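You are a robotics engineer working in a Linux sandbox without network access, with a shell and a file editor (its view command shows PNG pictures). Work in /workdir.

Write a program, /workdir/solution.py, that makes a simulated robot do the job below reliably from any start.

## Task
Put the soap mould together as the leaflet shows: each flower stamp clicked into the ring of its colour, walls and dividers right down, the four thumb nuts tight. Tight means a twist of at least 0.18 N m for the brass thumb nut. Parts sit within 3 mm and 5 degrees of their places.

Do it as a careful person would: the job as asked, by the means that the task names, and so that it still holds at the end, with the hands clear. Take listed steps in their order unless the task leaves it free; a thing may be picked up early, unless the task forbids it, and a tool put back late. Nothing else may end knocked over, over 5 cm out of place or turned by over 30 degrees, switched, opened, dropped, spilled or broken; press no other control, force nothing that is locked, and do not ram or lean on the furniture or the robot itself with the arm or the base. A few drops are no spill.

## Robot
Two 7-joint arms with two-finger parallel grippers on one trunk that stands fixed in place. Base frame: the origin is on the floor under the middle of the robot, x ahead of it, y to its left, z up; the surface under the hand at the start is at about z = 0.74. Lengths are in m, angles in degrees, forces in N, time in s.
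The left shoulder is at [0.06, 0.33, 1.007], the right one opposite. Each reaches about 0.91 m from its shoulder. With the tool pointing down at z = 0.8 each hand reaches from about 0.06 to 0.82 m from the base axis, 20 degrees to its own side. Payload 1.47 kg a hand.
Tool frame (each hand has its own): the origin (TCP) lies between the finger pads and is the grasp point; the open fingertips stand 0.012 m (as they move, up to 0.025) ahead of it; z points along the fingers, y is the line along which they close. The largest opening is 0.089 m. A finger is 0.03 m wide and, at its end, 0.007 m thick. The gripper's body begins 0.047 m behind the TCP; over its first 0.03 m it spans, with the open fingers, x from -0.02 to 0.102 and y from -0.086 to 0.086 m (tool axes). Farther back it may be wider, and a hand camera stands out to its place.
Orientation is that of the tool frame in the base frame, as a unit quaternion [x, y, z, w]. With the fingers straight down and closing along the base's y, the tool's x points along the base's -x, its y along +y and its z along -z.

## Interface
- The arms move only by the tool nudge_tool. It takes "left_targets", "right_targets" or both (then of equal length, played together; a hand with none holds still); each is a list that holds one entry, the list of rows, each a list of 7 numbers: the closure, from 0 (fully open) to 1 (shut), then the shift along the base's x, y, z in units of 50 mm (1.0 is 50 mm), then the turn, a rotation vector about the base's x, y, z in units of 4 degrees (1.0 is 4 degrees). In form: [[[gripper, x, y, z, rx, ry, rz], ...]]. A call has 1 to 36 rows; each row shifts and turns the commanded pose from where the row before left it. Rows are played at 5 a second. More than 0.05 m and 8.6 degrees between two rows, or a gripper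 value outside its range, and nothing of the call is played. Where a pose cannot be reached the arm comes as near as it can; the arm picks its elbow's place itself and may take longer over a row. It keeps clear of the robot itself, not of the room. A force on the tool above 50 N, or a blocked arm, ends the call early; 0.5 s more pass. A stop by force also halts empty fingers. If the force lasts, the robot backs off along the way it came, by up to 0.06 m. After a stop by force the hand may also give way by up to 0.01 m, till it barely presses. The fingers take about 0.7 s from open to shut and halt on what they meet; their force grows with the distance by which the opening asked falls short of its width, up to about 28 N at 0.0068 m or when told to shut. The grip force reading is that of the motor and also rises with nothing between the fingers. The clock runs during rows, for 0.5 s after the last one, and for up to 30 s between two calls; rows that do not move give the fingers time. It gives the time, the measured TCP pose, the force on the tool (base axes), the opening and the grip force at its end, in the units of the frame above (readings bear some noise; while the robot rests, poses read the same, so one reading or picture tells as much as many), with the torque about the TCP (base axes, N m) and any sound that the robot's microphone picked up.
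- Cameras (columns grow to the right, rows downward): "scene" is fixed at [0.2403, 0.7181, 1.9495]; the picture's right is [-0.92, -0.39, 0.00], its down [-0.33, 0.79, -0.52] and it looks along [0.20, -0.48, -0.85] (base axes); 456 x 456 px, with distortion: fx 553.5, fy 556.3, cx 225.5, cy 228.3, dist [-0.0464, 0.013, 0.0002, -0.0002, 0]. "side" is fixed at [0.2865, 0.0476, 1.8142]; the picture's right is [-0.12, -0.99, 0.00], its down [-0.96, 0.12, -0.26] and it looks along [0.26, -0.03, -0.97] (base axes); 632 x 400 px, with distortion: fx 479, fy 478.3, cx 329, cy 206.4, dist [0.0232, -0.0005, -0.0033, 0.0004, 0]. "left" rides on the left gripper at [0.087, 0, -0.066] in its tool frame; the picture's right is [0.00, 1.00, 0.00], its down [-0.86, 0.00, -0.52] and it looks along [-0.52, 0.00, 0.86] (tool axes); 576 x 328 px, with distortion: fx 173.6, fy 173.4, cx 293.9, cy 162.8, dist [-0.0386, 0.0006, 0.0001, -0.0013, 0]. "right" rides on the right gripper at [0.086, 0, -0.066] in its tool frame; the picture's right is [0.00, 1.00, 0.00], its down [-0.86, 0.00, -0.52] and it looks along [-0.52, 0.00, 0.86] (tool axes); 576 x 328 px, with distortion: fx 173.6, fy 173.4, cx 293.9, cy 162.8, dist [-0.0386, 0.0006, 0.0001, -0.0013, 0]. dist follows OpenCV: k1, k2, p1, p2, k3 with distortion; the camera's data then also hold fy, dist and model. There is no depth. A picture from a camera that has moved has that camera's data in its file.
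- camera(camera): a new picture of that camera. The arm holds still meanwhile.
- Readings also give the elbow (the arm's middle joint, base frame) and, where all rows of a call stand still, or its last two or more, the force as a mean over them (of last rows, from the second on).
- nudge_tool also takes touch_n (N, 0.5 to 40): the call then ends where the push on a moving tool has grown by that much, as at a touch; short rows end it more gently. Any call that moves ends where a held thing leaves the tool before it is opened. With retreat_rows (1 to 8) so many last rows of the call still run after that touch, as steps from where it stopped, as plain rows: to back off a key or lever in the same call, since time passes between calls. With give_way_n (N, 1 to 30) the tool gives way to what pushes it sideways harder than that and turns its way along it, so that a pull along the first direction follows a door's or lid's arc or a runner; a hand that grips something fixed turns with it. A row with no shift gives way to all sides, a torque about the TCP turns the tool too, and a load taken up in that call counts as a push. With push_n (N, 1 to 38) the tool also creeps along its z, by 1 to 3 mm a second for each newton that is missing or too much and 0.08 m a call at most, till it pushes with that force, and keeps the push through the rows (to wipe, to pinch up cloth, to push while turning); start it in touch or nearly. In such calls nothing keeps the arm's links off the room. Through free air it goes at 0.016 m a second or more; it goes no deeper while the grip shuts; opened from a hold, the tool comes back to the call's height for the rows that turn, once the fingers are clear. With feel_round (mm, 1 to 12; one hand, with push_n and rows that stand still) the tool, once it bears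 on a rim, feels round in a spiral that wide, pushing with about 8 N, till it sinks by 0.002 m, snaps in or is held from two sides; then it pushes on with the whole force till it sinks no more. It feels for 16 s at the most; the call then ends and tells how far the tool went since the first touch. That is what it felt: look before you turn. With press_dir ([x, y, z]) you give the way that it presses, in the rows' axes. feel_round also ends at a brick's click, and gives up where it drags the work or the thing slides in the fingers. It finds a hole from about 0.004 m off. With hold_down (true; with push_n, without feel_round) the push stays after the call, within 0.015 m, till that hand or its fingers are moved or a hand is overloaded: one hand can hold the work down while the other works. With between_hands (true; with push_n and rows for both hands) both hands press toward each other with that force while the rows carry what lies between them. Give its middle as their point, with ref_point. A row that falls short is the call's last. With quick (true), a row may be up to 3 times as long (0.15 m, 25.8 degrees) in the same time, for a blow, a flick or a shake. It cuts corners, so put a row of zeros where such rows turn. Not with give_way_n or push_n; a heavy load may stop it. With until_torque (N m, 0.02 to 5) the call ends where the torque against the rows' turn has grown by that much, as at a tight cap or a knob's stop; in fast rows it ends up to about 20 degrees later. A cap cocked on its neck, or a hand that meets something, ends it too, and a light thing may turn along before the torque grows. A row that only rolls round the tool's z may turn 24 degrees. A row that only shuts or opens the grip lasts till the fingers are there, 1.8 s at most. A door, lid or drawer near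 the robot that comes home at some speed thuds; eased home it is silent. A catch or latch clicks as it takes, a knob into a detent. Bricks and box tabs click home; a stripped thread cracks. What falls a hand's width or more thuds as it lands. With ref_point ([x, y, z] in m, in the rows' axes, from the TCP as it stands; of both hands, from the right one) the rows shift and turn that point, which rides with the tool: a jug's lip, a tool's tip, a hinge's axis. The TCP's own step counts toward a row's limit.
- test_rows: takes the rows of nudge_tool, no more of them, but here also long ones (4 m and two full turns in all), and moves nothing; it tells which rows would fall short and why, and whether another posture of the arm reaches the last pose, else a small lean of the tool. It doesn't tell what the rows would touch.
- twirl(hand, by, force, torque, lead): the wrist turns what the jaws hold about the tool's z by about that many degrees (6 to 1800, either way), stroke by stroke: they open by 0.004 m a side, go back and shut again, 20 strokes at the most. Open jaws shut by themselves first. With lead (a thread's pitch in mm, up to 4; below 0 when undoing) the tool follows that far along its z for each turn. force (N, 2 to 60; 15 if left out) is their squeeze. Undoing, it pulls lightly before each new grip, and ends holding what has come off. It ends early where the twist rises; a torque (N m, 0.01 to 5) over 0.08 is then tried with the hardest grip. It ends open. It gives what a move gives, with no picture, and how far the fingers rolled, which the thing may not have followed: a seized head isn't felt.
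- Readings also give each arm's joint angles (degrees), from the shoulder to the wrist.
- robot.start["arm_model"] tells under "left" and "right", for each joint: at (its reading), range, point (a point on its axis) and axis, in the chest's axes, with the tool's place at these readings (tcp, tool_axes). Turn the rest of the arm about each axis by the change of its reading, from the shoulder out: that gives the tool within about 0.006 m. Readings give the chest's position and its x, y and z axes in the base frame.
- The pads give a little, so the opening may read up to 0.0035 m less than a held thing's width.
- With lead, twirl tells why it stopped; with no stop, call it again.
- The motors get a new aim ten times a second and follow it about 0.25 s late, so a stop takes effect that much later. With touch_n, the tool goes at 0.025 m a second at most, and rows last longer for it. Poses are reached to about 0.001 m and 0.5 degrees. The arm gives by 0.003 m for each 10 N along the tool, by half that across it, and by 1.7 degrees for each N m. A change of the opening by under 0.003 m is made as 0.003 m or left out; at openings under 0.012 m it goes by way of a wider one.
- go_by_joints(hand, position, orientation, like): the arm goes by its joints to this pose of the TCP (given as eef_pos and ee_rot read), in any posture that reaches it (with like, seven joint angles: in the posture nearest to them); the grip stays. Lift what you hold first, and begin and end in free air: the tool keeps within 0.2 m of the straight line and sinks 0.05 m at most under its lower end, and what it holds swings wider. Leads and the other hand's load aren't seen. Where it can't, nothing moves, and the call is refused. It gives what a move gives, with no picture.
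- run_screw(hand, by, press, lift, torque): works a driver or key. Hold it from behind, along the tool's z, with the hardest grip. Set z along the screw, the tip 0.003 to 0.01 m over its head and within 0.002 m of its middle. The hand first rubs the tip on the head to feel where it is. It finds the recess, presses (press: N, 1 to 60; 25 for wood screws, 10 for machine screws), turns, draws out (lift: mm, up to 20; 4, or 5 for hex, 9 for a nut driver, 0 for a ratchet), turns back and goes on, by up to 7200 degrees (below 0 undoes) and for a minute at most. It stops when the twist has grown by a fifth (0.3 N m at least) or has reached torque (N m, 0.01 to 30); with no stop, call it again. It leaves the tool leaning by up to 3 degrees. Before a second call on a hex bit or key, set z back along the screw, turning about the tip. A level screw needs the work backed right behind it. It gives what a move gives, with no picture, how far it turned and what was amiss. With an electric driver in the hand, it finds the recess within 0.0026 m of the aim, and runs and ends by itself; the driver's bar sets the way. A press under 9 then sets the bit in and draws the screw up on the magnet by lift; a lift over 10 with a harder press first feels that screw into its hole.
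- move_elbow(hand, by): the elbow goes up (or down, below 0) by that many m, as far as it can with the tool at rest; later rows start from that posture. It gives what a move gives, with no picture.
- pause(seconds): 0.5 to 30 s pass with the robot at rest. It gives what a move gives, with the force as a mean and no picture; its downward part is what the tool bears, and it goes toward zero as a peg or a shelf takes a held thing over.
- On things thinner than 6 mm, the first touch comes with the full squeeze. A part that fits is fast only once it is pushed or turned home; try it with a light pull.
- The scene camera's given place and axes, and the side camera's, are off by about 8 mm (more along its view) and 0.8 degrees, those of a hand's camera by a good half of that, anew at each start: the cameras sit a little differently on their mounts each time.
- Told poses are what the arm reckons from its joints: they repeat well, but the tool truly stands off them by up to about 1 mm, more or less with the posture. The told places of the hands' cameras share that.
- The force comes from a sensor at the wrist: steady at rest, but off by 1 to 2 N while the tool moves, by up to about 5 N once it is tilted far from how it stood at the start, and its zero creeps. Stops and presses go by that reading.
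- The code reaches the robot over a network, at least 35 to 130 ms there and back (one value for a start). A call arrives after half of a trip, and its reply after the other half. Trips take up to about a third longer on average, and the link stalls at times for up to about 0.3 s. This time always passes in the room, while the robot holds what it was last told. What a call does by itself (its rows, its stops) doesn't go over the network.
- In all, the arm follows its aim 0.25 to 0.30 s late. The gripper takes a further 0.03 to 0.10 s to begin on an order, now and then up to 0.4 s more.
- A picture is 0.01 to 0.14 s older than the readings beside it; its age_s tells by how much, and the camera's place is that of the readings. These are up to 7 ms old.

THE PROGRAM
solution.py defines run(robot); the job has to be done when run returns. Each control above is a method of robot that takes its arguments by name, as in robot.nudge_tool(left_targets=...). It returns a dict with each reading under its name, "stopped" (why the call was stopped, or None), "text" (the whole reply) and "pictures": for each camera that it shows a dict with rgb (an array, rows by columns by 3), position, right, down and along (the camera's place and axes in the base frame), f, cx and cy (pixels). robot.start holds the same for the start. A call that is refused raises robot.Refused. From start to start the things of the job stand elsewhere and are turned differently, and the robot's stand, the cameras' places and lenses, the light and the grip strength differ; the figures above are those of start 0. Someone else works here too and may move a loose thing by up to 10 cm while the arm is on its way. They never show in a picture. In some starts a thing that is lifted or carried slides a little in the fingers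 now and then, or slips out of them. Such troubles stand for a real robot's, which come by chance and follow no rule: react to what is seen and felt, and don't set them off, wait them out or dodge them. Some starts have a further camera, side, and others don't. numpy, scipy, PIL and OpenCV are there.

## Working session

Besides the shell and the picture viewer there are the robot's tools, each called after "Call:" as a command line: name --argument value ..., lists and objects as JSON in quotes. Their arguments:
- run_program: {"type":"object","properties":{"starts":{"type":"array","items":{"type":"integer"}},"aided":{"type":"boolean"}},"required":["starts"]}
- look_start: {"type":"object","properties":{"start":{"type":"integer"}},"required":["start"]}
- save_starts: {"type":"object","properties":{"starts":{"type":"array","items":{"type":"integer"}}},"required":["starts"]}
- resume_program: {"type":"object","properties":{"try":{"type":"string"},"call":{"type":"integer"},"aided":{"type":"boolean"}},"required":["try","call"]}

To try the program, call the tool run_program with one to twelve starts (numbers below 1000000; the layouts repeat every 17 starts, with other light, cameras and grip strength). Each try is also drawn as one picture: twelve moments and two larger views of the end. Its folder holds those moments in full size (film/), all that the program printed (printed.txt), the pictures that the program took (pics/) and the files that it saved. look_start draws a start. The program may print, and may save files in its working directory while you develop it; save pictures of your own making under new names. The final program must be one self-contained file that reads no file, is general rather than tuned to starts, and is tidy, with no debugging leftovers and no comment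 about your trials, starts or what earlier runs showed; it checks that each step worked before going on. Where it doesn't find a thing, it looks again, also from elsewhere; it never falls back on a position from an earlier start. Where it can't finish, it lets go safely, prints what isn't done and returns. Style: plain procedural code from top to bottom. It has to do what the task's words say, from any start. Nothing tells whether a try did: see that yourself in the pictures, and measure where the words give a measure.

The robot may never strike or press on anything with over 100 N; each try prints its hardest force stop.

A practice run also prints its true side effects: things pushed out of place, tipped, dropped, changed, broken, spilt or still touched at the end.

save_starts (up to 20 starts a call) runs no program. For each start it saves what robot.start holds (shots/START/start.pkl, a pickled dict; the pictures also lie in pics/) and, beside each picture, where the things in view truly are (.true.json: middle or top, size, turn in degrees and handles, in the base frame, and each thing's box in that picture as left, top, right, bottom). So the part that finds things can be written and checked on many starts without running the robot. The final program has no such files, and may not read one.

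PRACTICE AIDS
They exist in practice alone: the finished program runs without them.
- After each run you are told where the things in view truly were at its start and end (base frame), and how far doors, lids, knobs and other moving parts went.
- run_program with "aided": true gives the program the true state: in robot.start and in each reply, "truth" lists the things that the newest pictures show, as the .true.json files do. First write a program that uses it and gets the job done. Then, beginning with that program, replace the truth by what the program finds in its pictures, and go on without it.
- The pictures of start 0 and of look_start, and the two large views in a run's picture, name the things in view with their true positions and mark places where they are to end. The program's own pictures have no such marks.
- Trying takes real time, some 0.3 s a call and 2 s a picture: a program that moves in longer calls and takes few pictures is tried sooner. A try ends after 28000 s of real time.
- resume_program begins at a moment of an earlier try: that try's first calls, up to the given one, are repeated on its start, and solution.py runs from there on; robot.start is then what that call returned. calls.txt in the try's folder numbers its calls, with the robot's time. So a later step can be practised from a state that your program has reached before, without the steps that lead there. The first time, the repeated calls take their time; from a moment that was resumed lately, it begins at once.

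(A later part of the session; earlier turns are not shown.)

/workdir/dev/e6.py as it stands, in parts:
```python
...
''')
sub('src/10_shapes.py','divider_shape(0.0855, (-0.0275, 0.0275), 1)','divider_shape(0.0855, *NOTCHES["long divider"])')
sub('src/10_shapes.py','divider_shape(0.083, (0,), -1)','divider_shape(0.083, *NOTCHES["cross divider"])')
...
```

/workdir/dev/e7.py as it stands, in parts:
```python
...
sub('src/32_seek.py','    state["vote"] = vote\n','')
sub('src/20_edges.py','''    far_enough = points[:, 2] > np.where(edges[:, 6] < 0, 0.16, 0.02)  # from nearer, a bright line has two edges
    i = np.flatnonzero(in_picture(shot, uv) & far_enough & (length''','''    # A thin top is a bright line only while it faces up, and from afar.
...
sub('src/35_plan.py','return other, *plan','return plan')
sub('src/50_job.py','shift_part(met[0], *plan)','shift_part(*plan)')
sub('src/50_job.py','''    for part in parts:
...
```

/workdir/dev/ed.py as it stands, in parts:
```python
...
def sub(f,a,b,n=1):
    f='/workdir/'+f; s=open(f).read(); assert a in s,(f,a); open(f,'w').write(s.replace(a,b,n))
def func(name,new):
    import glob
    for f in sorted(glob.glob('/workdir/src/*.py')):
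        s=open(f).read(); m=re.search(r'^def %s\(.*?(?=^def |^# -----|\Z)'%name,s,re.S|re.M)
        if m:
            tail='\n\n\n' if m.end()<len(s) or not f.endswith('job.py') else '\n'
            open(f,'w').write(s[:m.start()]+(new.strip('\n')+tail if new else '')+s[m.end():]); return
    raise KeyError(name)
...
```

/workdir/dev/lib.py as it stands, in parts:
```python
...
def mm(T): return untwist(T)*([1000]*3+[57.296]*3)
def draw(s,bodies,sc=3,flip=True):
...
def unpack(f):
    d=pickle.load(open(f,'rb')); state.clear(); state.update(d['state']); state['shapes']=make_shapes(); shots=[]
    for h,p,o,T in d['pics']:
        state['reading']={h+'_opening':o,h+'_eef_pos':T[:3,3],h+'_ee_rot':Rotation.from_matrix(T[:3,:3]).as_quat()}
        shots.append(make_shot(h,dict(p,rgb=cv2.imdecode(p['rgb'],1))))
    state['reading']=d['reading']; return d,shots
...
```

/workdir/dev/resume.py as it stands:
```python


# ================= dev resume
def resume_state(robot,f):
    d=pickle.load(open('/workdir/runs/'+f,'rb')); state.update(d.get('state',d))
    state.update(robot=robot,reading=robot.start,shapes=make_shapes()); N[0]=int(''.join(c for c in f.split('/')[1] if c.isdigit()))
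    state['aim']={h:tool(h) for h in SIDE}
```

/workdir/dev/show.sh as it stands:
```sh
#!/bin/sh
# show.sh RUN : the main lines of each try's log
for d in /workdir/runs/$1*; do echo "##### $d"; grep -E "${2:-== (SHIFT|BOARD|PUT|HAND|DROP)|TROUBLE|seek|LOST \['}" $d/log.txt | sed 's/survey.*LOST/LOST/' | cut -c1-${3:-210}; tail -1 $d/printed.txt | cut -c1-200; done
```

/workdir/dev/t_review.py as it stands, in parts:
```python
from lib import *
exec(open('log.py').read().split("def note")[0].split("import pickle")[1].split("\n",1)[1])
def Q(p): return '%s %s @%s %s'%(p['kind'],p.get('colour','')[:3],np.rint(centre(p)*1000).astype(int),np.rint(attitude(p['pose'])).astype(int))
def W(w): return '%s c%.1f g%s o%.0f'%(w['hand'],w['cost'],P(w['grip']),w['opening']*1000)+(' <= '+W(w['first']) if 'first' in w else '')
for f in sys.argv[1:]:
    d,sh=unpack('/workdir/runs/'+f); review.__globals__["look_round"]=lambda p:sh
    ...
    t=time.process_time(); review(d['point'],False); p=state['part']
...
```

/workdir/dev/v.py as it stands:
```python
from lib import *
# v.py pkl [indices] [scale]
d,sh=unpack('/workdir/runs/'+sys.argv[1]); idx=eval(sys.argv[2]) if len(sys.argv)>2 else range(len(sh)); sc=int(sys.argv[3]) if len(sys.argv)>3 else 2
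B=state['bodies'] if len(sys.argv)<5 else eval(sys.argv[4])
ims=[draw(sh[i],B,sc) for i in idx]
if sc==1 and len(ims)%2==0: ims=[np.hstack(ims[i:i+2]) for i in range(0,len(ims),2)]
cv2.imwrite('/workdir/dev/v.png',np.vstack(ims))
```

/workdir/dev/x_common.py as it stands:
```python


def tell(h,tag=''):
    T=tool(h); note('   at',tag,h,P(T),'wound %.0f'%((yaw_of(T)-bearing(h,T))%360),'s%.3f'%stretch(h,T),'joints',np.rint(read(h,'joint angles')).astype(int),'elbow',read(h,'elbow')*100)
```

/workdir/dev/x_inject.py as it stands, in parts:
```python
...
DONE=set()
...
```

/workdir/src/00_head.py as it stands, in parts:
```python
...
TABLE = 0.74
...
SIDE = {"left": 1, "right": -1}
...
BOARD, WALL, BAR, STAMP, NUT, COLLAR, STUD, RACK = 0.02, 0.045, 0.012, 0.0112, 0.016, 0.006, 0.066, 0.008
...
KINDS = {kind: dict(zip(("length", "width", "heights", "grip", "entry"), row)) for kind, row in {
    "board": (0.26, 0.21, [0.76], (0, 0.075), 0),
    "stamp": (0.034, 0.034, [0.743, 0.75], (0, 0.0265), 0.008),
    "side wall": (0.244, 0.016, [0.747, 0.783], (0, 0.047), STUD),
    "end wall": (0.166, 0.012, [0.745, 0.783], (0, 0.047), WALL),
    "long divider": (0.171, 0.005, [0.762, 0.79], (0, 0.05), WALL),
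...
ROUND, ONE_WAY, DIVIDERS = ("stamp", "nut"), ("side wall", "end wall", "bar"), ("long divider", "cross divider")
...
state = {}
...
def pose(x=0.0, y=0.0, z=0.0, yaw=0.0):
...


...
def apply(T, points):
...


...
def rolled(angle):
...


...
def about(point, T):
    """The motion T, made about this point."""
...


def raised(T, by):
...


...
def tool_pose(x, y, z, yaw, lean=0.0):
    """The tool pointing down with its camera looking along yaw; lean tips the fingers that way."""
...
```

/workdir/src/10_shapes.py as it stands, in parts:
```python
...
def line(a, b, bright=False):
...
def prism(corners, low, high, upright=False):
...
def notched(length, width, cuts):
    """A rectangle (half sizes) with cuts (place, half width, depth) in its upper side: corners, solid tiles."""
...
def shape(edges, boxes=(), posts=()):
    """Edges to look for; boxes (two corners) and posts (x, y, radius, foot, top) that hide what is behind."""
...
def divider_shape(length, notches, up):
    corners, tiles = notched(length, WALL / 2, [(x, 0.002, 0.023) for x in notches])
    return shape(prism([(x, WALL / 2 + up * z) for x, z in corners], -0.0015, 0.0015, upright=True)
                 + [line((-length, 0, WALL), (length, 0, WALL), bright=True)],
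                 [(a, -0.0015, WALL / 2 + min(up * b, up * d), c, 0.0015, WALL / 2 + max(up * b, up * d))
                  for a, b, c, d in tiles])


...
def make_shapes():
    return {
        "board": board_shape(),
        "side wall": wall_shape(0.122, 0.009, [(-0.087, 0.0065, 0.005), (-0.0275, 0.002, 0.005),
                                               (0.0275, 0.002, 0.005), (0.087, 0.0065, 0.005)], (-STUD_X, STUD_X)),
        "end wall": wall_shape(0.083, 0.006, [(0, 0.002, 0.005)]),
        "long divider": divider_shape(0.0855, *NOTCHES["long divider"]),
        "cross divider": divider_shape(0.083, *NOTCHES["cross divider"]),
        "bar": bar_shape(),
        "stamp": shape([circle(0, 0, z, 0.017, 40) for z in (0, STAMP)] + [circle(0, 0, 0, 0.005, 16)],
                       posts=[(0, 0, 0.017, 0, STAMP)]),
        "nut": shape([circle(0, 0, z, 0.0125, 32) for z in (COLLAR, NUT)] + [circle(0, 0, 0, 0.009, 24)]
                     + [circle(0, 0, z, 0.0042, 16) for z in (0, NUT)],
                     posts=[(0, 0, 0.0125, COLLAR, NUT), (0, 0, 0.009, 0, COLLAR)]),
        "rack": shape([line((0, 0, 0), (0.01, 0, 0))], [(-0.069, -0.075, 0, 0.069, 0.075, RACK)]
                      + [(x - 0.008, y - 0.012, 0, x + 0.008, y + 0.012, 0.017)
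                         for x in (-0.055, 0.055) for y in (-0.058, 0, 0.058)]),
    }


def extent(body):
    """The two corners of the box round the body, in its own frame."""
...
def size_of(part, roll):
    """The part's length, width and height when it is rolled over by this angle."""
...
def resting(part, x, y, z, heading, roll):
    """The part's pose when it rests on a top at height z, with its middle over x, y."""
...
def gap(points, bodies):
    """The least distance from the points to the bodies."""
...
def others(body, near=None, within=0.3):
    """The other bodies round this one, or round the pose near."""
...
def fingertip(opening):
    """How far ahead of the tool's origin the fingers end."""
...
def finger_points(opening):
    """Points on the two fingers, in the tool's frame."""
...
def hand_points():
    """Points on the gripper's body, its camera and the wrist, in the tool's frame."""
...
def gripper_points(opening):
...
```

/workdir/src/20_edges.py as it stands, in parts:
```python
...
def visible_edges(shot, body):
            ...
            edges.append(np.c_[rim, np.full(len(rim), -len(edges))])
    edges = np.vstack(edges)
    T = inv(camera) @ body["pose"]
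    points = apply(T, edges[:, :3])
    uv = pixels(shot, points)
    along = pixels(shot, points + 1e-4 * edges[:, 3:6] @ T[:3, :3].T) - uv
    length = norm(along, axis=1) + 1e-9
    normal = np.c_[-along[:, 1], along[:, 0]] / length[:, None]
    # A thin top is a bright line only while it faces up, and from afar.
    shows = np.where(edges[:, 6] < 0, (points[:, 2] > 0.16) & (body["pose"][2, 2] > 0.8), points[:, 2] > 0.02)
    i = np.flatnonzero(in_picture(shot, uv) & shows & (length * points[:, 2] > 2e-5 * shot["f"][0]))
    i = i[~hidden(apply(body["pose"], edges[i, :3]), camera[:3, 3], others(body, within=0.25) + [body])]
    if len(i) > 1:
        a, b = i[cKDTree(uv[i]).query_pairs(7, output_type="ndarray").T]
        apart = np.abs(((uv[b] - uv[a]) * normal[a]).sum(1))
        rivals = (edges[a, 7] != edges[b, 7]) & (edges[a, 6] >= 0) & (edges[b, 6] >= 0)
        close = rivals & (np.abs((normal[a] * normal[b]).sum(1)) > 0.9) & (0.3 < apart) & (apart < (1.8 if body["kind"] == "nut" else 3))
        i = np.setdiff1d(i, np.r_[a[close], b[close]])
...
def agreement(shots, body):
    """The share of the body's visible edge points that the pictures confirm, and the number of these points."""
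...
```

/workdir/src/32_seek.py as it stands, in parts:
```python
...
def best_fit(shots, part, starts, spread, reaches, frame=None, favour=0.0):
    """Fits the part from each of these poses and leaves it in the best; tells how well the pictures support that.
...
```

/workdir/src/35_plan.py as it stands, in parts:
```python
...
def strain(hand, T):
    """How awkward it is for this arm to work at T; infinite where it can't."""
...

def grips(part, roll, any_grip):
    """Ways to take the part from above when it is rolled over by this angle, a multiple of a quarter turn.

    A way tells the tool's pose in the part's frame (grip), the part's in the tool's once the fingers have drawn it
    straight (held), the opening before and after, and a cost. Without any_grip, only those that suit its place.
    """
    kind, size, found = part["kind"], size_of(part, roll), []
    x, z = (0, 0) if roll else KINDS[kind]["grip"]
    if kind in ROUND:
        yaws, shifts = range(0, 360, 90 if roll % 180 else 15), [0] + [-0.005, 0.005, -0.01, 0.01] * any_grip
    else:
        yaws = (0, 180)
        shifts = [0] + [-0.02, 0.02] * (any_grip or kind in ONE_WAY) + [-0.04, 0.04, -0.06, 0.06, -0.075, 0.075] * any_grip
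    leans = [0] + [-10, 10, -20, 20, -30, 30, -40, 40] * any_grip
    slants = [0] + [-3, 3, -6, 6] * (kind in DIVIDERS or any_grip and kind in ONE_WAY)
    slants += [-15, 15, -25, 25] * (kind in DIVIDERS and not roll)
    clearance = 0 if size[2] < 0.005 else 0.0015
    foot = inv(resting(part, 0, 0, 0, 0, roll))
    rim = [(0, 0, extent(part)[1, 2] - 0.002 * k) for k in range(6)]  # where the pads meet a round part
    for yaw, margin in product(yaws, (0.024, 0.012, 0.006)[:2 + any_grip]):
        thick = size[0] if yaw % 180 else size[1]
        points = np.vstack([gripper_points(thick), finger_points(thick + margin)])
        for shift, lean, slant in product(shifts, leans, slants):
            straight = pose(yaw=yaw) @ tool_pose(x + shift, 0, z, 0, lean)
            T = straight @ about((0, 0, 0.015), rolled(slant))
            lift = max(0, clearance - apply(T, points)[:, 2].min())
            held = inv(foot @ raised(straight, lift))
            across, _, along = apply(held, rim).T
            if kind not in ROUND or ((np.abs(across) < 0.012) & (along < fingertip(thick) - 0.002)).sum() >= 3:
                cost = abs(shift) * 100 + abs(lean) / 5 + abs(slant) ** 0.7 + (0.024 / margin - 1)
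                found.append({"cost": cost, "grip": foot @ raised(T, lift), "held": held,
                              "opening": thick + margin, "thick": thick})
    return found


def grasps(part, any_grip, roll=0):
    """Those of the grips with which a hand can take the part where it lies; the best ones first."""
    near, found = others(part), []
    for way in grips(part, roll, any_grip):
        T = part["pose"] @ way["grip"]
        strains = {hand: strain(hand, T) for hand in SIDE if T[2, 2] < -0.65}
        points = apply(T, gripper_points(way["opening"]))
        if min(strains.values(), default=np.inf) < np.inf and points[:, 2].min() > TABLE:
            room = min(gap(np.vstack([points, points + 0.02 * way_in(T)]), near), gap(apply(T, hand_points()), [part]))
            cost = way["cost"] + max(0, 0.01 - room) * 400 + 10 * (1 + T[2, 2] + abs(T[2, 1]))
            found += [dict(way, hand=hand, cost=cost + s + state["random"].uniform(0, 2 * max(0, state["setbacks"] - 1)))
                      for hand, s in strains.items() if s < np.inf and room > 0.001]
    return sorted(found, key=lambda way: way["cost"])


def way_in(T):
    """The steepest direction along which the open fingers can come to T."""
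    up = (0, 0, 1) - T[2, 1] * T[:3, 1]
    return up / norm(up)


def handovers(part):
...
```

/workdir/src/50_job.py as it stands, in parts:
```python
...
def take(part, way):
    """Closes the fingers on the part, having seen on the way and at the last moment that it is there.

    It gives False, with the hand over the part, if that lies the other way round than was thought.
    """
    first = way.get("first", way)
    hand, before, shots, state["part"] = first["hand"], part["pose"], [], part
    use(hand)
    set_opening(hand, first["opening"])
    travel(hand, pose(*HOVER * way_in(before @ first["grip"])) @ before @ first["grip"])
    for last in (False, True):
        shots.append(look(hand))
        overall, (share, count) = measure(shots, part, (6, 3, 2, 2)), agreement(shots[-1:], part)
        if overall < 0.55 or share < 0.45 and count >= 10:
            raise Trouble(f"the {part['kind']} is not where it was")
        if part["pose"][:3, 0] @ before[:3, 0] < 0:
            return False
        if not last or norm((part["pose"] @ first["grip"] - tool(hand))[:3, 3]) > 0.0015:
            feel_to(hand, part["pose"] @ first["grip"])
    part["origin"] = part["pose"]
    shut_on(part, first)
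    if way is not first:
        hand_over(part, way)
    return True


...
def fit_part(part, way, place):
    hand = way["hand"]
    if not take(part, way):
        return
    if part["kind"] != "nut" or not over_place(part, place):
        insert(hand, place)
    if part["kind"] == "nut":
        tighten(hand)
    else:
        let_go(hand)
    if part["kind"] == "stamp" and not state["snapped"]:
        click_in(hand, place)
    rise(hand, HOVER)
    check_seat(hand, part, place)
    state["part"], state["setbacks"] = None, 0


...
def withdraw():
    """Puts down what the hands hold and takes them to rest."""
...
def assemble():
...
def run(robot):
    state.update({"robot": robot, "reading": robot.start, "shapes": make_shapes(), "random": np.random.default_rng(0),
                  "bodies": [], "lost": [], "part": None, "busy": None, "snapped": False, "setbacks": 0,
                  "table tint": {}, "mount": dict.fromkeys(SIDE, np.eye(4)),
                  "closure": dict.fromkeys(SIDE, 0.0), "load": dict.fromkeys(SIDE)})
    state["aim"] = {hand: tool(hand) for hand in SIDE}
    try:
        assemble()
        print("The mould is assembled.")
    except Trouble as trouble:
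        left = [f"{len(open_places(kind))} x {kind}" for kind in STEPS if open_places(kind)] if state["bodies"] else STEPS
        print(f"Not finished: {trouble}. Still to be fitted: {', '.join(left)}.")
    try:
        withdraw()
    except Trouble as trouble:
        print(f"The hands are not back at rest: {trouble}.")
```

```bash
cd /workdir/dev; cat > e8.py <<'EOF'
from ed import *
sub('src/20_edges.py','(body["pose"][2, 2] > 0.8)','(abs(body["pose"][2, 2]) > 0.8)')
sub('src/20_edges.py','A thin top is a bright line only while it faces up, and from afar.','A divider\'s narrow side is a bright line only while it faces up, and from afar.')
sub('src/10_shapes.py','[line((-length, 0, WALL), (length, 0, WALL), bright=True)]','[line((-length, 0, z), (length, 0, z), bright=True) for z in (0, WALL)]')
EOF
python3 e8.py; OMP_NUM_THREADS=1 python3 t_review.py 025_start122/round{715,744,773}.pkl | cut -c1-330; awk '{n=substr($1,2)+0} n>=317 && n<=360 || n>=614 && n<=624' ../runs/025_start121/log.txt | cut -c1-200
cat > x_res.py <<'EOF'


def run(robot):
    resume_state(robot,'025_start122/trouble687.pkl'); DONE.update([('long divider',0)])
    withdraw()
    try: assemble(); print('assembled')
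    except Trouble as t: print('trouble',t)
    withdraw()
EOF
./build.sh dev/log.py dev/x_common.py dev/x_inject.py dev/resume.py dev/x_res.py; sed -n 685,689p ../runs/025_start122/calls.txt | cut -c1-150
```

```text
025_start122/round715.pkl ['cross divider yel @[789 244 770] [105   0   0] 0.94', 'nut yel @[622 159 748] [111   0   0] 0.92', 'long divider yel @[710 219 758] [105   0  67] 0.86', 'cross divider yel @[735 230 770] [105   0   8] 0.95'] lost []
       room ('cross divider yel @[735 230 770] [105   0   8]', 'left c2.9 g(27.0 -0.0 50.0 y180.0) o27', '(700.0 380.0 740.0 y14.6)') t17
025_start122/round744.pkl ['cross divider yel @[789 244 770] [105   0   0] 0.98', 'nut yel @[621 159 748] [111   0   0] 0.94', 'long divider yel @[710 218 758] [-75   0 -62] 0.84', 'cross divider yel @[734 230 770] [-75   0 -10] 0.91'] lost []
       room ('cross divider yel @[734 230 770] [-75   0 -10]', 'left c6.2 g(-27.0 -0.8 50.0 y0.0) o27', '(700.0 380.0 740.0 y-165.3)') t7
025_start122/round773.pkl ['cross divider yel @[789 244 770] [105   0   0] 0.98', 'nut yel @[621 159 748] [111   0   0] 0.94', 'cross divider yel @[734 230 770] [-75   0 -10] 0.93', 'long divider yel @[710 219 758] [105   0  66] 0.89'] lost []
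       room ('cross divider yel @[734 230 770] [-75   0 -10]', 'left c5.6 g(-27.0 -0.8 50.0 y0.0) o27', '(700.0 380.0 740.0 y-165.3)') t13
#317 t665    mould [ 0.1  0.   0.6 -0. ] 0.78 | side wall [-0.1  0.5  0.4 -0.  -0.  -0.1] 0.96/385
#317 t665 == SHIFT side wall whi @[556 379 754] [-138    0  -79] -> side wall whi @[400 200 762] [-108    0    0] right c16.0 g(20.0 0.0 47.0 y-0.0) tilt0 o42 <= left c9.0 g(-60.0 -16.2 22.5 y-0.0) ti
#322 t684    measure side wall [-0.5 -0.9  0.9 -0. ] 0.97/169
#324 t687    measure side wall [-0.  -0.3  0.1  0. ] 0.97/285
#325 t689 == HAND OVER
#330 t702    load [-0.7  0.6  0.7  0.4  0.2  0.2] 0.88/241
#333 t708    load [-0.6  0.6  0.8  0.2  0.2  0.3] 0.89/247
#350 t740    bear 4 floor777.0 end (394.0 179.8 789.2 y-108.8) side1.3 n11 796.3:-0 794.7:0 793.2:0 791.3:0 790.5:-0 789.4:3 789.3:4 789.3:4 789.2:3
#614 t1233 == ROUND [612.  -6.]
#614 t1233    measure long divider [ 2.1  1.  -0.3  0.3] 0.16/419
#614 t1233    seek True long divider yel @[591  18 786] [62 14 80] 0.85/634 cpu5
#614 t1233 == FIT long divider yel @[591  18 786] [62 14 80] -> (568.7 23.2 760.7 y83.4) right c13.9 g(0.0 0.0 50.0 y180.0) tilt0 o27 <= left c8.9 g(-60.0 22.2 22.5 y151.1) tilt90 o69
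#620 t1258    measure long divider [-0.7 -0.8  1.7 -0. ] 0.78/113
#622 t1262    measure long divider [ 0.2 -0.1 -0.   0. ] 0.72/228
#623 t1263    NOT HELD o0.0
#623 t1263 TROUBLE the fingers missed the long divider ['step', 'advance', 'fit_part', 'take', 'shut_on']
685 1486.8 s nudge_tool
686 1488.1 s nudge_tool
687 1489.5 s nudge_tool
688 1490.8 s nudge_tool
689 1493.8 s nudge_tool
```

Call:
resume_program --try "025_start122" --call 687

```text
start 122: the program ran to its end; ended at 3886 s after 1013 calls; force stops 0; side effects: none; picture: runs/026_start122/film.png
truly, at the start (base frame, m): soap mould board middle [0.692, -0.034, 0.783], turned 81.0 degrees; long side wall middle [0.497, 0.208, 0.762], turned -101.0 degrees; blue end wall middle [0.701, -0.24, 0.762], turned 162.0 degrees; wooden clamp bar middle [0.581, -0.555, 0.746], turned -104.0 degrees; long side wall middle [0.583, 0.265, 0.762], turned -104.0 degrees; blue end wall middle [0.655, -0.359, 0.762], turned 45.0 degrees; wooden clamp bar middle [0.671, -0.464, 0.746], turned -94.0 degrees; long divider with two notches middle [0.677, 0.215, 0.77], turned -75.0 degrees; cross divider with one notch middle [0.733, 0.23, 0.77], turned -75.0 degrees; cross divider with one notch middle [0.79, 0.244, 0.77], turned -75.0 degrees; orange flower stamp middle [0.494, -0.15, 0.747], turned -119.0 degrees; orange flower stamp middle [0.557, -0.346, 0.747], turned -112.0 degrees; purple flower stamp middle [0.461, -0.323, 0.747], turned 163.0 degrees; purple flower stamp middle [0.578, -0.212, 0.747], turned -53.0 degrees; green flower stamp middle [0.462, -0.385, 0.747], turned -97.0 degrees; green flower stamp middle [0.507, -0.215, 0.747], turned 3.0 degrees
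truly, at the end (base frame, m): soap mould board middle [0.533, -0.034, 0.783], turned 81.0 degrees; long side wall middle [0.446, -0.021, 0.782], turned -99.0 degrees; blue end wall middle [0.547, 0.052, 0.782], turned 171.0 degrees; wooden clamp bar middle [0.549, 0.068, 0.811], turned 81.0 degrees; long side wall middle [0.62, -0.047, 0.782], turned 81.0 degrees; blue end wall middle [0.52, -0.12, 0.782], turned -9.0 degrees; wooden clamp bar middle [0.516, -0.135, 0.811], turned -99.0 degrees; long divider with two notches middle [0.534, -0.034, 0.782], turned -99.0 degrees; cross divider with one notch middle [0.53, -0.062, 0.783], turned 171.0 degrees; cross divider with one notch middle [0.538, -0.007, 0.783], turned 171.0 degrees; orange flower stamp middle [0.533, -0.198, 0.747], turned 78.0 degrees; orange flower stamp middle [0.564, -0.095, 0.767], turned -136.0 degrees; purple flower stamp middle [0.493, -0.028, 0.767], turned 166.0 degrees; purple flower stamp middle [0.578, -0.203, 0.747], turned -49.0 degrees; green flower stamp middle [0.462, -0.385, 0.747], turned -97.0 degrees; green flower stamp middle [0.542, -0.31, 0.747], turned -26.0 degrees
 commanded pose now lies on the row's line, as far along as the tool got).
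Looking again: the left arm did not get to its place (stopped in row 10 (left hand): the force on the tool changed by as much as was asked; the commanded pose now lies on the row's line, as far along as the tool got).
Looking again: the left arm did not get to its place (stopped in row 10 (left hand): the force on the tool changed by as much as was asked; the commanded pose now lies on the row's line, as far along as the tool got).
Looking again: dropped on purpose.
Looking again: the left arm did not get to its place (stopped in row 11 (left hand): the force on the tool changed by as much as was asked; the commanded pose now lies on the row's line, as far along as the tool got).
Looking again: the left arm did not get to its place (stopped in row 10 (left hand): the force on the tool changed by as much as was asked; the commanded pose now lies on the row's line, as far along as the tool got).
Looking again: the left arm did not get to its place (stopped in row 10 (left hand): the force on the tool changed by as much as was asked; the commanded pose now lies on the row's line, as far along as the tool got).
Looking again: the left arm did not get to its place (stopped in row 10 (left hand): the force on the tool changed by as much as was asked; the commanded pose now lies on the row's line, as far along as the tool got).
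Looking again: the left arm did not get to its place (stopped in row 10 (left hand): the force on the tool changed by as much as was asked; the commanded pose now lies on the row's line, as far along as the tool got).
Looking again: the left arm did not get to its place (stopped in row 10 (left hand): the force on the tool changed by as much as was asked; the commanded pose now lies on the row's line, as far along as the tool got).
Looking again: the left arm did not get to its place (stopped in row 10 (left hand): the force on the tool changed by as much as was asked; the commanded pose now lies on the row's line, as far along as the tool got).
Looking again: the left arm did not get to its place (stopped in row 10 (left hand): the force on the tool changed by as much as was asked; the commanded pose now lies on the row's line, as far along as the tool got).
trouble the left arm did not get to its place (stopped in row 10 (left hand): the force on the tool changed by as much as was asked; the commanded pose now lies on the row's line, as far along as the tool got)
```

```bash
cd /workdir; dev/show.sh 026 "== (FIT|SHIFT|BOARD|PUT|HAND|DROP)|TROUBLE|seek|! nudge" 175 | sed 's/did not get to its place (stopped in//; s/the force on the tool changed by as much as was asked.*/TOUCH/'
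```

```text
##### /workdir/runs/026_start122
#717 t1562    seek True long divider yel @[710 219 758] [105   0  67] 0.85/573 cpu4
#717 t1562    seek True cross divider yel @[735 230 770] [-75   0  -7] 0.97/476 cpu4
#717 t1562 == SHIFT cross divider yel @[735 230 770] [-75   0  -7] -> cross divider yel @[700 380 762] [-165    0    0] left c3.0 g(-27.0 0.0 50.0 y-0.0) tilt0 o27
#743 t1619 == FIT long divider yel @[710 219 758] [105   0  67] -> (533.6 -32.9 760.2 y81.0) right c24.5 g(0.0 0.0 50.0 y180.0) tilt0 o27 <= left c19.5 g(-75.0 27.4 24.1 y170.
#749 t1634 TROUBLE the fingers missed the long divider ['step', 'advance', 'fit_part', 'take', 'shut_on']
#777 t1701    seek True long divider yel @[696 209 764] [101  -5  71] 0.93/651 cpu4
#777 t1701    seek True cross divider yel @[775 239 770] [99  0  0] 0.91/664 cpu4
#777 t1701 == FIT long divider yel @[696 209 764] [101  -5  71] -> (533.7 -33.0 760.0 y81.0) right c17.1 g(0.0 0.0 50.0 y180.0) tilt0 o27 <= left c12.1 g(60.0 25.2 24.1 y180.0
#785 t1730 TROUBLE the fingers missed the long divider ['step', 'advance', 'fit_part', 'take', 'shut_on']
#814 t1798    seek True long divider yel @[698 210 763] [99  0 90] 0.95/678 cpu4
#814 t1798 == FIT long divider yel @[698 210 763] [99  0 90] -> (533.7 -32.9 760.1 y81.0) right c11.1 g(0.0 0.0 50.0 y180.0) tilt0 o27 <= left c6.1 g(60.0 22.2 22.5 y151.1) ti
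#821 t1823 TROUBLE the fingers missed the long divider ['step', 'advance', 'fit_part', 'take', 'shut_on']
#850 t1891    seek True long divider yel @[686 205 758] [100   0  66] 0.84/640 cpu4
#850 t1891    seek True cross divider yel @[763 240 770] [-81   0   0] 0.92/538 cpu4
#850 t1891 == FIT long divider yel @[686 205 758] [100   0  66] -> (533.7 -32.9 760.1 y81.0) right c18.3 g(0.0 0.0 50.0 y180.0) tilt0 o27 <= left c13.3 g(-75.0 22.2 22.5 y151.
#857 t1918 == HAND OVER
#908 t1997 == FIT cross divider yel @[701 380 763] [-165    0    0] -> (538.5 -5.6 760.6 y171.0) left c0.4 g(-27.0 0.0 50.0 y-0.0) tilt0 o27
#916 t2017 == DROP cross divider table 0 0
#920 t2031 TROUBLE dropped on purpose ['assemble', 'step', 'advance', 'fit_part']
#948 t2103    seek True cross divider yel @[562 225 762] [-105    0    0] 0.97/674 cpu5
#948 t2103 == FIT cross divider yel @[562 225 762] [-105    0    0] -> (529.5 -59.9 760.1 y-9.0) left c0.0 g(27.0 -0.0 50.0 y180.0) tilt0 o27
#985 t2153 == FIT cross divider yel @[763 240 770] [-81   0   0] -> (537.5 -6.6 760.2 y171.1) left c0.8 g(-27.0 0.0 50.0 y-0.0) tilt0 o27
#1023 t2206 == FIT bar pal @[ 582 -555  746] [-14   0   0] -> (516.3 -140.2 804.7 y-8.9) right c0.0 g(0.0 5.0 26.0 y180.0) tilt0 o68
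#1030 t2222 == DROP bar edge 0 0
#1034 t2232 TROUBLE dropped on purpose ['assemble', 'step', 'advance', 'fit_part']
#1061 t2293    seek True bar pal @[ 514 -246  745] [-23   0   0] 0.96/966 cpu4
#1076 t2329 == FIT bar pal @[ 672 -464  745] [-4  0  0] -> (516.7 -139.6 804.8 y-9.0) right c0.0 g(0.0 5.0 26.0 y180.0) tilt0 o68
#1107 t2376 == SHIFT bar pal @[ 514 -246  745] [-23   0   0] -> bar pal @[ 620 -300  746] [-113    0    0] right c10.2 g(-0.0 3.4 30.4 y179.0) tilt12 o68
#1129 t2415 == FIT bar pal @[ 622 -300  746] [-112    0    0] -> (550.5 73.2 805.1 y171.1) right c0.0 g(0.0 5.0 26.0 y-0.0) tilt0 o68
#1160 t2460 == FIT nut yel @[622 159 748] [111   0   0] -> (636.8 59.9 817.0 y111.1) left c0.0 g(0.0 0.0 29.0 y150.0) tilt0 o49
#1165 t2474    ! nudge_tool (622.5 160.1 784.4 y-98.9) o48.4 stopped in row 11 (left hand): TOUCH
#1165 t2474 TROUBLE the left arm  row 11 (left hand): TOUCH
#1192 t2538 == FIT nut yel @[621 159 748] [111   0   0] -> (636.9 60.2 817.1 y111.1) left c0.0 g(0.0 0.0 29.0 y150.0) tilt0 o49
#1198 t2554    ! nudge_tool (622.6 158.4 784.7 y-98.6) o48.4 stopped in row 10 (left hand): TOUCH
#1198 t2554 TROUBLE the left arm  row 10 (left hand): TOUCH
#1226 t2619 == FIT nut yel @[621 159 747] [111   0   0] -> (637.0 60.1 817.1 y81.1) left c0.5 g(0.0 0.0 29.0 y180.0) tilt0 o49
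#1232 t2635    ! nudge_tool (621.9 159.1 784.4 y-68.6) o48.4 stopped in row 10 (left hand): TOUCH
#1232 t2635 TROUBLE the left arm  row 10 (left hand): TOUCH
#1259 t2699 == FIT nut yel @[621 159 747] [111   0   0] -> (636.9 60.2 817.1 y126.1) left c0.2 g(0.0 0.0 29.0 y135.0) tilt0 o49
#1264 t2714    ! nudge_tool (622.5 158.5 784.5 y-113.9) o48.4 stopped in row 10 (left hand): TOUCH
#1264 t2714 TROUBLE the left arm  row 10 (left hand): TOUCH
#1291 t2778 == FIT nut yel @[621 159 748] [111   0   0] -> (637.0 60.3 817.1 y96.1) left c0.5 g(0.0 0.0 29.0 y165.0) tilt0 o49
#1296 t2793    ! nudge_tool (621.9 159.7 784.5 y-83.7) o48.4 stopped in row 10 (left hand): TOUCH
#1296 t2793 TROUBLE the left arm  row 10 (left hand): TOUCH
#1324 t2858 == FIT nut yel @[621 159 748] [111   0   0] -> (636.9 60.2 817.0 y111.0) left c0.4 g(0.0 0.0 29.0 y150.0) tilt0 o49
#1329 t2873    ! nudge_tool (622.9 159.8 784.3 y-98.8) o48.4 stopped in row 10 (left hand): TOUCH
#1329 t2873 TROUBLE the left arm  row 10 (left hand): TOUCH
#1359 t2940 == FIT nut yel @[ 460 -262  747] [10  0  0] -> (464.0 87.4 817.0 y-8.9) right c0.1 g(0.0 0.0 29.0 y-90.0) tilt0 o49
#1368 t2965 == DROP nut table -50 0
#1369 t2967    ! nudge_tool (459.8 -261.2 870.4 y-80.0) o0.0 stopped in row 6 (right hand): the held thing left the tool; the commanded pose is now the measured one
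#1369 t2967 TROUBLE the right arm  row 6 (right hand): the held thing left the tool; the commanded pose is now the measured one) ['step', '
#1372 t2972 TROUBLE dropped on purpose ['assemble', 'step', 'advance', 'fit_part']
#1399 t3035    seek True nut yel @[ 522 -253  753] [-82   0  90] 0.71/228 cpu6
#1399 t3035 == FIT nut yel @[ 497 -440  747] [-3  0  0] -> (603.3 -153.2 817.0 y-23.9) right c0.8 g(0.0 0.0 29.0 y-75.0) tilt0 o49
#1424 t3221 == FIT nut yel @[621 159 748] [111   0   0] -> (637.3 59.8 817.6 y111.1) left c0.0 g(0.0 0.0 29.0 y150.0) tilt0 o49
#1429 t3234    ! nudge_tool (622.3 160.2 784.4 y-98.6) o48.4 stopped in row 11 (left hand): TOUCH
#1429 t3234 TROUBLE the left arm  row 11 (left hand): TOUCH
#1457 t3300 == FIT nut yel @[621 159 747] [111   0   0] -> (637.0 60.0 817.0 y111.1) left c0.0 g(0.0 0.0 29.0 y150.0) tilt0 o49
#1463 t3315    ! nudge_tool (622.6 159.7 784.4 y-98.6) o48.4 stopped in row 10 (left hand): TOUCH
#1463 t3315 TROUBLE the left arm  row 10 (left hand): TOUCH
#1490 t3379 == FIT nut yel @[621 159 747] [111   0   0] -> (637.0 60.1 817.1 y111.1) left c0.3 g(0.0 0.0 29.0 y150.0) tilt0 o49
#1496 t3395    ! nudge_tool (622.5 158.3 784.2 y-98.6) o48.8 stopped in row 10 (left hand): TOUCH
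#1496 t3395 TROUBLE the left arm  row 10 (left hand): TOUCH
#1524 t3460 == FIT nut yel @[621 159 748] [111   0   0] -> (637.1 60.1 817.1 y96.1) left c0.3 g(0.0 0.0 29.0 y165.0) tilt0 o49
#1530 t3476    ! nudge_tool (621.5 159.7 784.3 y-83.5) o48.4 stopped in row 10 (left hand): TOUCH
#1530 t3476 TROUBLE the left arm  row 10 (left hand): TOUCH
#1558 t3541 == FIT nut yel @[621 159 748] [111   0   0] -> (637.0 60.2 817.3 y111.1) left c0.9 g(0.0 0.0 29.0 y150.0) tilt0 o49
#1564 t3557    ! nudge_tool (622.5 159.6 784.5 y-99.1) o48.4 stopped in row 10 (left hand): TOUCH
#1564 t3557 TROUBLE the left arm  row 10 (left hand): TOUCH
#1591 t3621 == FIT nut yel @[621 159 748] [111   0   0] -> (636.9 60.1 817.1 y96.1) left c1.9 g(0.0 0.0 29.0 y165.0) tilt0 o49
#1596 t3636    ! nudge_tool (622.5 159.7 784.5 y-83.7) o48.4 stopped in row 10 (left hand): TOUCH
#1596 t3636 TROUBLE the left arm  row 10 (left hand): TOUCH
#1624 t3701 == FIT nut yel @[621 159 748] [111   0   0] -> (637.0 60.0 817.1 y111.1) left c0.5 g(0.0 0.0 29.0 y150.0) tilt0 o49
#1630 t3717    ! nudge_tool (622.4 159.8 784.6 y-98.5) o48.4 stopped in row 10 (left hand): TOUCH
#1630 t3717 TROUBLE the left arm  row 10 (left hand): TOUCH
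#1657 t3781 == FIT nut yel @[621 159 748] [111   0   0] -> (637.1 60.0 817.2 y126.1) left c1.6 g(0.0 0.0 29.0 y135.0) tilt0 o37
#1662 t3795    ! nudge_tool (623.1 157.8 786.1 y-114.0) o36.4 stopped in row 10 (left hand): TOUCH
#1662 t3795 TROUBLE the left arm  row 10 (left hand): TOUCH
#1690 t3861 == FIT nut yel @[621 159 747] [111   0   0] -> (637.1 60.0 817.2 y81.1) left c0.1 g(0.0 0.0 29.0 y180.0) tilt0 o49
#1696 t3877    ! nudge_tool (621.6 158.6 784.4 y-68.7) o48.8 stopped in row 10 (left hand): TOUCH
#1696 t3877 TROUBLE the left arm  row 10 (left hand): TOUCH
trouble the left arm  row 10 (left hand): TOUCH
```

```bash
cd /workdir; ls -l --time-style=full-iso runs/026_start122/*.pkl | awk '{print $7,$9}' | sort | sed -n '1p;10p;20p;40p;60p;80p;$p'; ls -l --time-style=full-iso runs/026_start122/ | grep -v pkl;  awk '{n=substr($1,2)+0} n>=814 && n<=822 || n>=743 && n<=750 || n>=780 && n<=786' runs/026_start122/log.txt | grep -v == | cut -c1-150; cd dev; python3 v.py 026_start122/trouble821.pkl "[1,2]" 1
```

```text
00:00:15.339296307 runs/026_start122/trouble821.pkl
00:06:37.799136013 runs/026_start122/round948.pkl
00:17:01.507450874 runs/026_start122/state1160.pkl
00:25:55.841486939 runs/026_start122/trouble1372.pkl
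00:46:39.536251379 runs/026_start122/round1624.pkl
23:59:48.799279754 runs/026_start122/state814.pkl
total 82436
-rw-r--r-- 1 agent agent   39190 1970-01-01 00:00:00.000000000 +0000 calls.txt
drwxr-xr-x 2 agent agent    4096 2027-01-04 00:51:18.792263158 +0000 film
-rw-r--r-- 1 agent agent 1229739 1970-01-01 00:00:00.000000000 +0000 film.png
-rw-r--r-- 1 agent agent   21887 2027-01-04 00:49:46.166143686 +0000 log.txt
drwxr-xr-x 2 agent agent   20480 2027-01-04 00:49:43.510671047 +0000 pics
-rw-r--r-- 1 agent agent    3523 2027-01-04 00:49:46.166350337 +0000 printed.txt
-rw-r--r-- 1 agent agent   90194 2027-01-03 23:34:08.793426117 +0000 solution.py
#743 t1619    measure cross divider [-0.6  0.3  0.  -0.1] 1.00/180
#746 t1629    measure long divider [ 0.6  0.5 -0.4  0. ] 0.96/92
#748 t1632    measure long divider [-0.3  0.3  0.1  0. ] 0.90/191
#749 t1634    NOT HELD o0.0
#749 t1634 TROUBLE the fingers missed the long divider ['step', 'advance', 'fit_part', 'take', 'shut_on']
#782 t1725    measure long divider [ 0.   0.  -0.1  0. ] 0.98/124
#784 t1728    measure long divider [ 0.   0.1  0.1 -0. ] 0.96/254
#785 t1730    NOT HELD o0.0
#785 t1730 TROUBLE the fingers missed the long divider ['step', 'advance', 'fit_part', 'take', 'shut_on']
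#814 t1798    measure long divider [-0.2  0.   2.3 -0.3] 0.44/591
#814 t1798    seek True long divider yel @[698 210 763] [99  0 90] 0.95/678 cpu4
#818 t1817    measure long divider [-0.6  0.  -0.1  0. ] 0.93/122
#820 t1820    measure long divider [-0.1  0.1  0.1  0. ] 0.94/251
#821 t1823    NOT HELD o10.0
#821 t1823 TROUBLE the fingers missed the long divider ['step', 'advance', 'fit_part', 'take', 'shut_on']
```

View /workdir/dev/v.png

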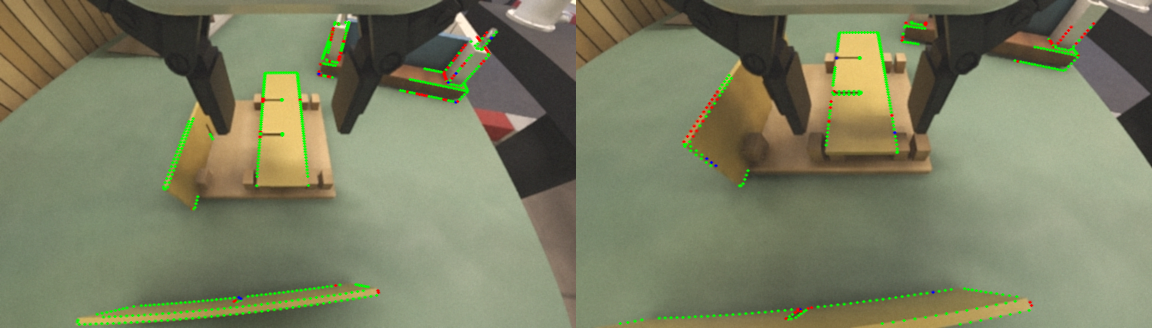

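```bash
cd /workdir/dev; cat > e9.py <<'EOF'
from ed import *
func('grips','''
def grips(part, roll, any_grip):
    """Ways to take the part from above when it is rolled over by this angle, a multiple of a quarter turn.

    A way tells the tool's pose in the part's frame (grip), the part's in the tool's once the fingers have drawn it
    straight (held), the opening before and after, and a cost. Without any_grip, only those that suit its place.
    """
    kind, size, found = part["kind"], size_of(part, roll), []
    x, z = (0, 0) if roll else KINDS[kind]["grip"]
    if kind in ROUND:
        yaws, shifts = range(0, 360, 90 if roll % 180 else 15), [0] + [-0.005, 0.005, -0.01, 0.01] * any_grip
    else:
        yaws = (0, 180)
        shifts = [0] + [-0.02, 0.02] * (any_grip or kind in ONE_WAY) + [-0.04, 0.04, -0.06, 0.06, -0.075, 0.075] * any_grip
    leans = [0] + [-10, 10, -20, 20, -30, 30, -40, 40] * any_grip
    slants = [0] + [-3, 3, -6, 6] * (kind in DIVIDERS or any_grip and kind in ONE_WAY)
    slants += [-15, 15, -25, 25] * (kind in DIVIDERS and not roll)
    floors = {-0.007: 0, -0.001: 5} if size[2] < 0.005 else {0.0015: 0}  # the fingertips' lowest height, and its cost
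    foot = inv(resting(part, 0, 0, 0, 0, roll))
    rim = [(0, 0, extent(part)[1, 2] - 0.002 * k) for k in range(6)]  # where the pads meet a round part
    for yaw, margin in product(yaws, (0.024, 0.012, 0.006)[:2 + any_grip]):
        thick = size[0] if yaw % 180 else size[1]
        points = np.vstack([gripper_points(thick), finger_points(thick + margin)])
        for shift, lean, slant, floor in product(shifts, leans, slants, floors):
            straight = pose(yaw=yaw) @ tool_pose(x + shift, 0, z, 0, lean)
            T = straight @ about((0, 0, 0.015), rolled(slant))
            lift = max(0, floor - apply(T, points)[:, 2].min())
            held = inv(foot @ raised(straight, lift))
            across, _, along = apply(held, rim).T
            tips = apply(raised(T, lift), finger_points(thick))[:, 2].reshape(2, -1).min(1)
            if tips.max() < size[2] - 0.003 and (
                    kind not in ROUND or ((np.abs(across) < 0.012) & (along < fingertip(thick) - 0.002)).sum() >= 3):
                cost = abs(shift) * 100 + abs(lean) / 5 + abs(slant) ** 0.7 + (0.024 / margin - 1) + floors[floor]
                found.append({"cost": cost, "grip": foot @ raised(T, lift), "held": held,
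                              "opening": thick + margin, "thick": thick})
    return found
''')
func('grasps','''
def grasps(part, any_grip, roll=0):
    """Those of the grips with which a hand can take the part where it lies; the best ones first.

    Grips like those that were tried since the last part was fitted come later.
    """
    near, found = others(part), []
    for way in grips(part, roll, any_grip):
        T = part["pose"] @ way["grip"]
        strains = {hand: strain(hand, T) for hand in SIDE if T[2, 2] < -0.65}
        coming = apply(T, gripper_points(way["opening"]))
        closing = apply(raised(T, 0.002), finger_points(way["thick"] + 0.002))
        if min(strains.values(), default=np.inf) == np.inf or min(coming[:, 2].min(), closing[:, 2].min()) < TABLE:
            continue
        room = min(gap(np.vstack([coming, coming + 0.02 * way_in(T)]), near), gap(apply(T, hand_points()), [part]))
        if room > 0.001 and gap(closing, near) > 0:
            cost = way["cost"] + max(0, 0.01 - room) * 400 + 10 * (1 + T[2, 2] + abs(T[2, 1]))
            cost += sum(3 * np.exp(-(norm((U - T)[:3, 3]) / 0.015) ** 2) * (U[:3, 1] @ T[:3, 1]) ** 4 for U in state["tried"])
            found += [dict(way, hand=hand, cost=cost + s) for hand, s in strains.items() if s < np.inf]
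    return sorted(found, key=lambda way: way["cost"])
''')
sub('src/10_shapes.py','''        "rack": shape([line((0, 0, 0), (0.01, 0, 0))], [(-0.069, -0.075, 0, 0.069, 0.075, RACK)]
                      + [(x - 0.008, y - 0.012, 0, x + 0.008, y + 0.012, 0.017)''','''        "rack": shape(prism(notched(0.069, 0.075, [])[0], 0, RACK), [(-0.069, -0.075, 0, 0.069, 0.075, RACK)]
                      + [(x - 0.008, y - 0.012, 0, x + 0.008, y + 0.012, 0.0215)''')
sub('src/50_job.py','''            return False
        if not last or''','''            return False
        state["tried"] += [part["pose"] @ first["grip"]] * (not last)
        if not last or''')
sub('src/50_job.py','state["part"], state["setbacks"] = None, 0','state.update({"part": None, "tried": [], "setbacks": 0})')
sub('src/50_job.py','"lost": [], "part": None,','"lost": [], "part": None, "tried": [],')
sub('dev/lib.py',"state['shapes']=make_shapes(); shots=[]","state['shapes']=make_shapes(); state.setdefault('tried',[]); shots=[]")
EOF
python3 e9.py
cat > t.py <<'EOF'
from lib import *
for f in ('026_start122/round717','026_start122/round777','026_start122/round850','026_start122/round1192','025_start121/round251','025_start121/round104'):
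    d,sh=unpack(f'/workdir/runs/{f}.pkl'); r=[b for b in state['bodies'] if b['kind']=='rack'][0]; T=r['pose']; t=time.process_time()
    m=best_fit(sh,r,[pose(x,y)@T for x,y in product((0,-.015,.015),repeat=2)],(10,10,.01,.01,.01,5),(8,5,3,2))
    print(f,mm(inv(T)@r['pose']),m,agreement(sh,r),time.process_time()-t)
    if '1192' in f: cv2.imwrite('v.png',np.vstack([draw(sh[i],[r],2)[100:560] for i in (4,5)]))
EOF
python3 t.py
```

```text
026_start122/round717 [ 0.74  0.71 -0.   -0.   -0.    0.22] 0.44776119402985076 (np.float64(0.5113636363636364), 352) 0.7343473120000001
026_start122/round777 [ 6.95 13.65 -0.01 -0.    0.   -6.25] 0.6718061674008811 (np.float64(0.754950495049505), 404) 0.7552738430000001
026_start122/round850 [ 6.44 23.44 -0.    0.    0.   -2.74] 0.4736842105263157 (np.float64(0.5348837209302325), 387) 0.708347463
026_start122/round1192 [ 7.81 25.49 -0.    0.    0.   -5.53] 0.6027972027972027 (np.float64(0.6481203007518797), 665) 0.6292783829999999
025_start121/round251 [ 0.44 -2.89 -0.   -0.    0.    0.63] 0.6416464891041163 (np.float64(0.7300275482093664), 363) 0.7056756709999998
025_start121/round104 [ 0.78 -0.17 -0.01 -0.   -0.    0.05] 0.649746192893401 (np.float64(0.7441860465116279), 344) 0.6941323160000001
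```

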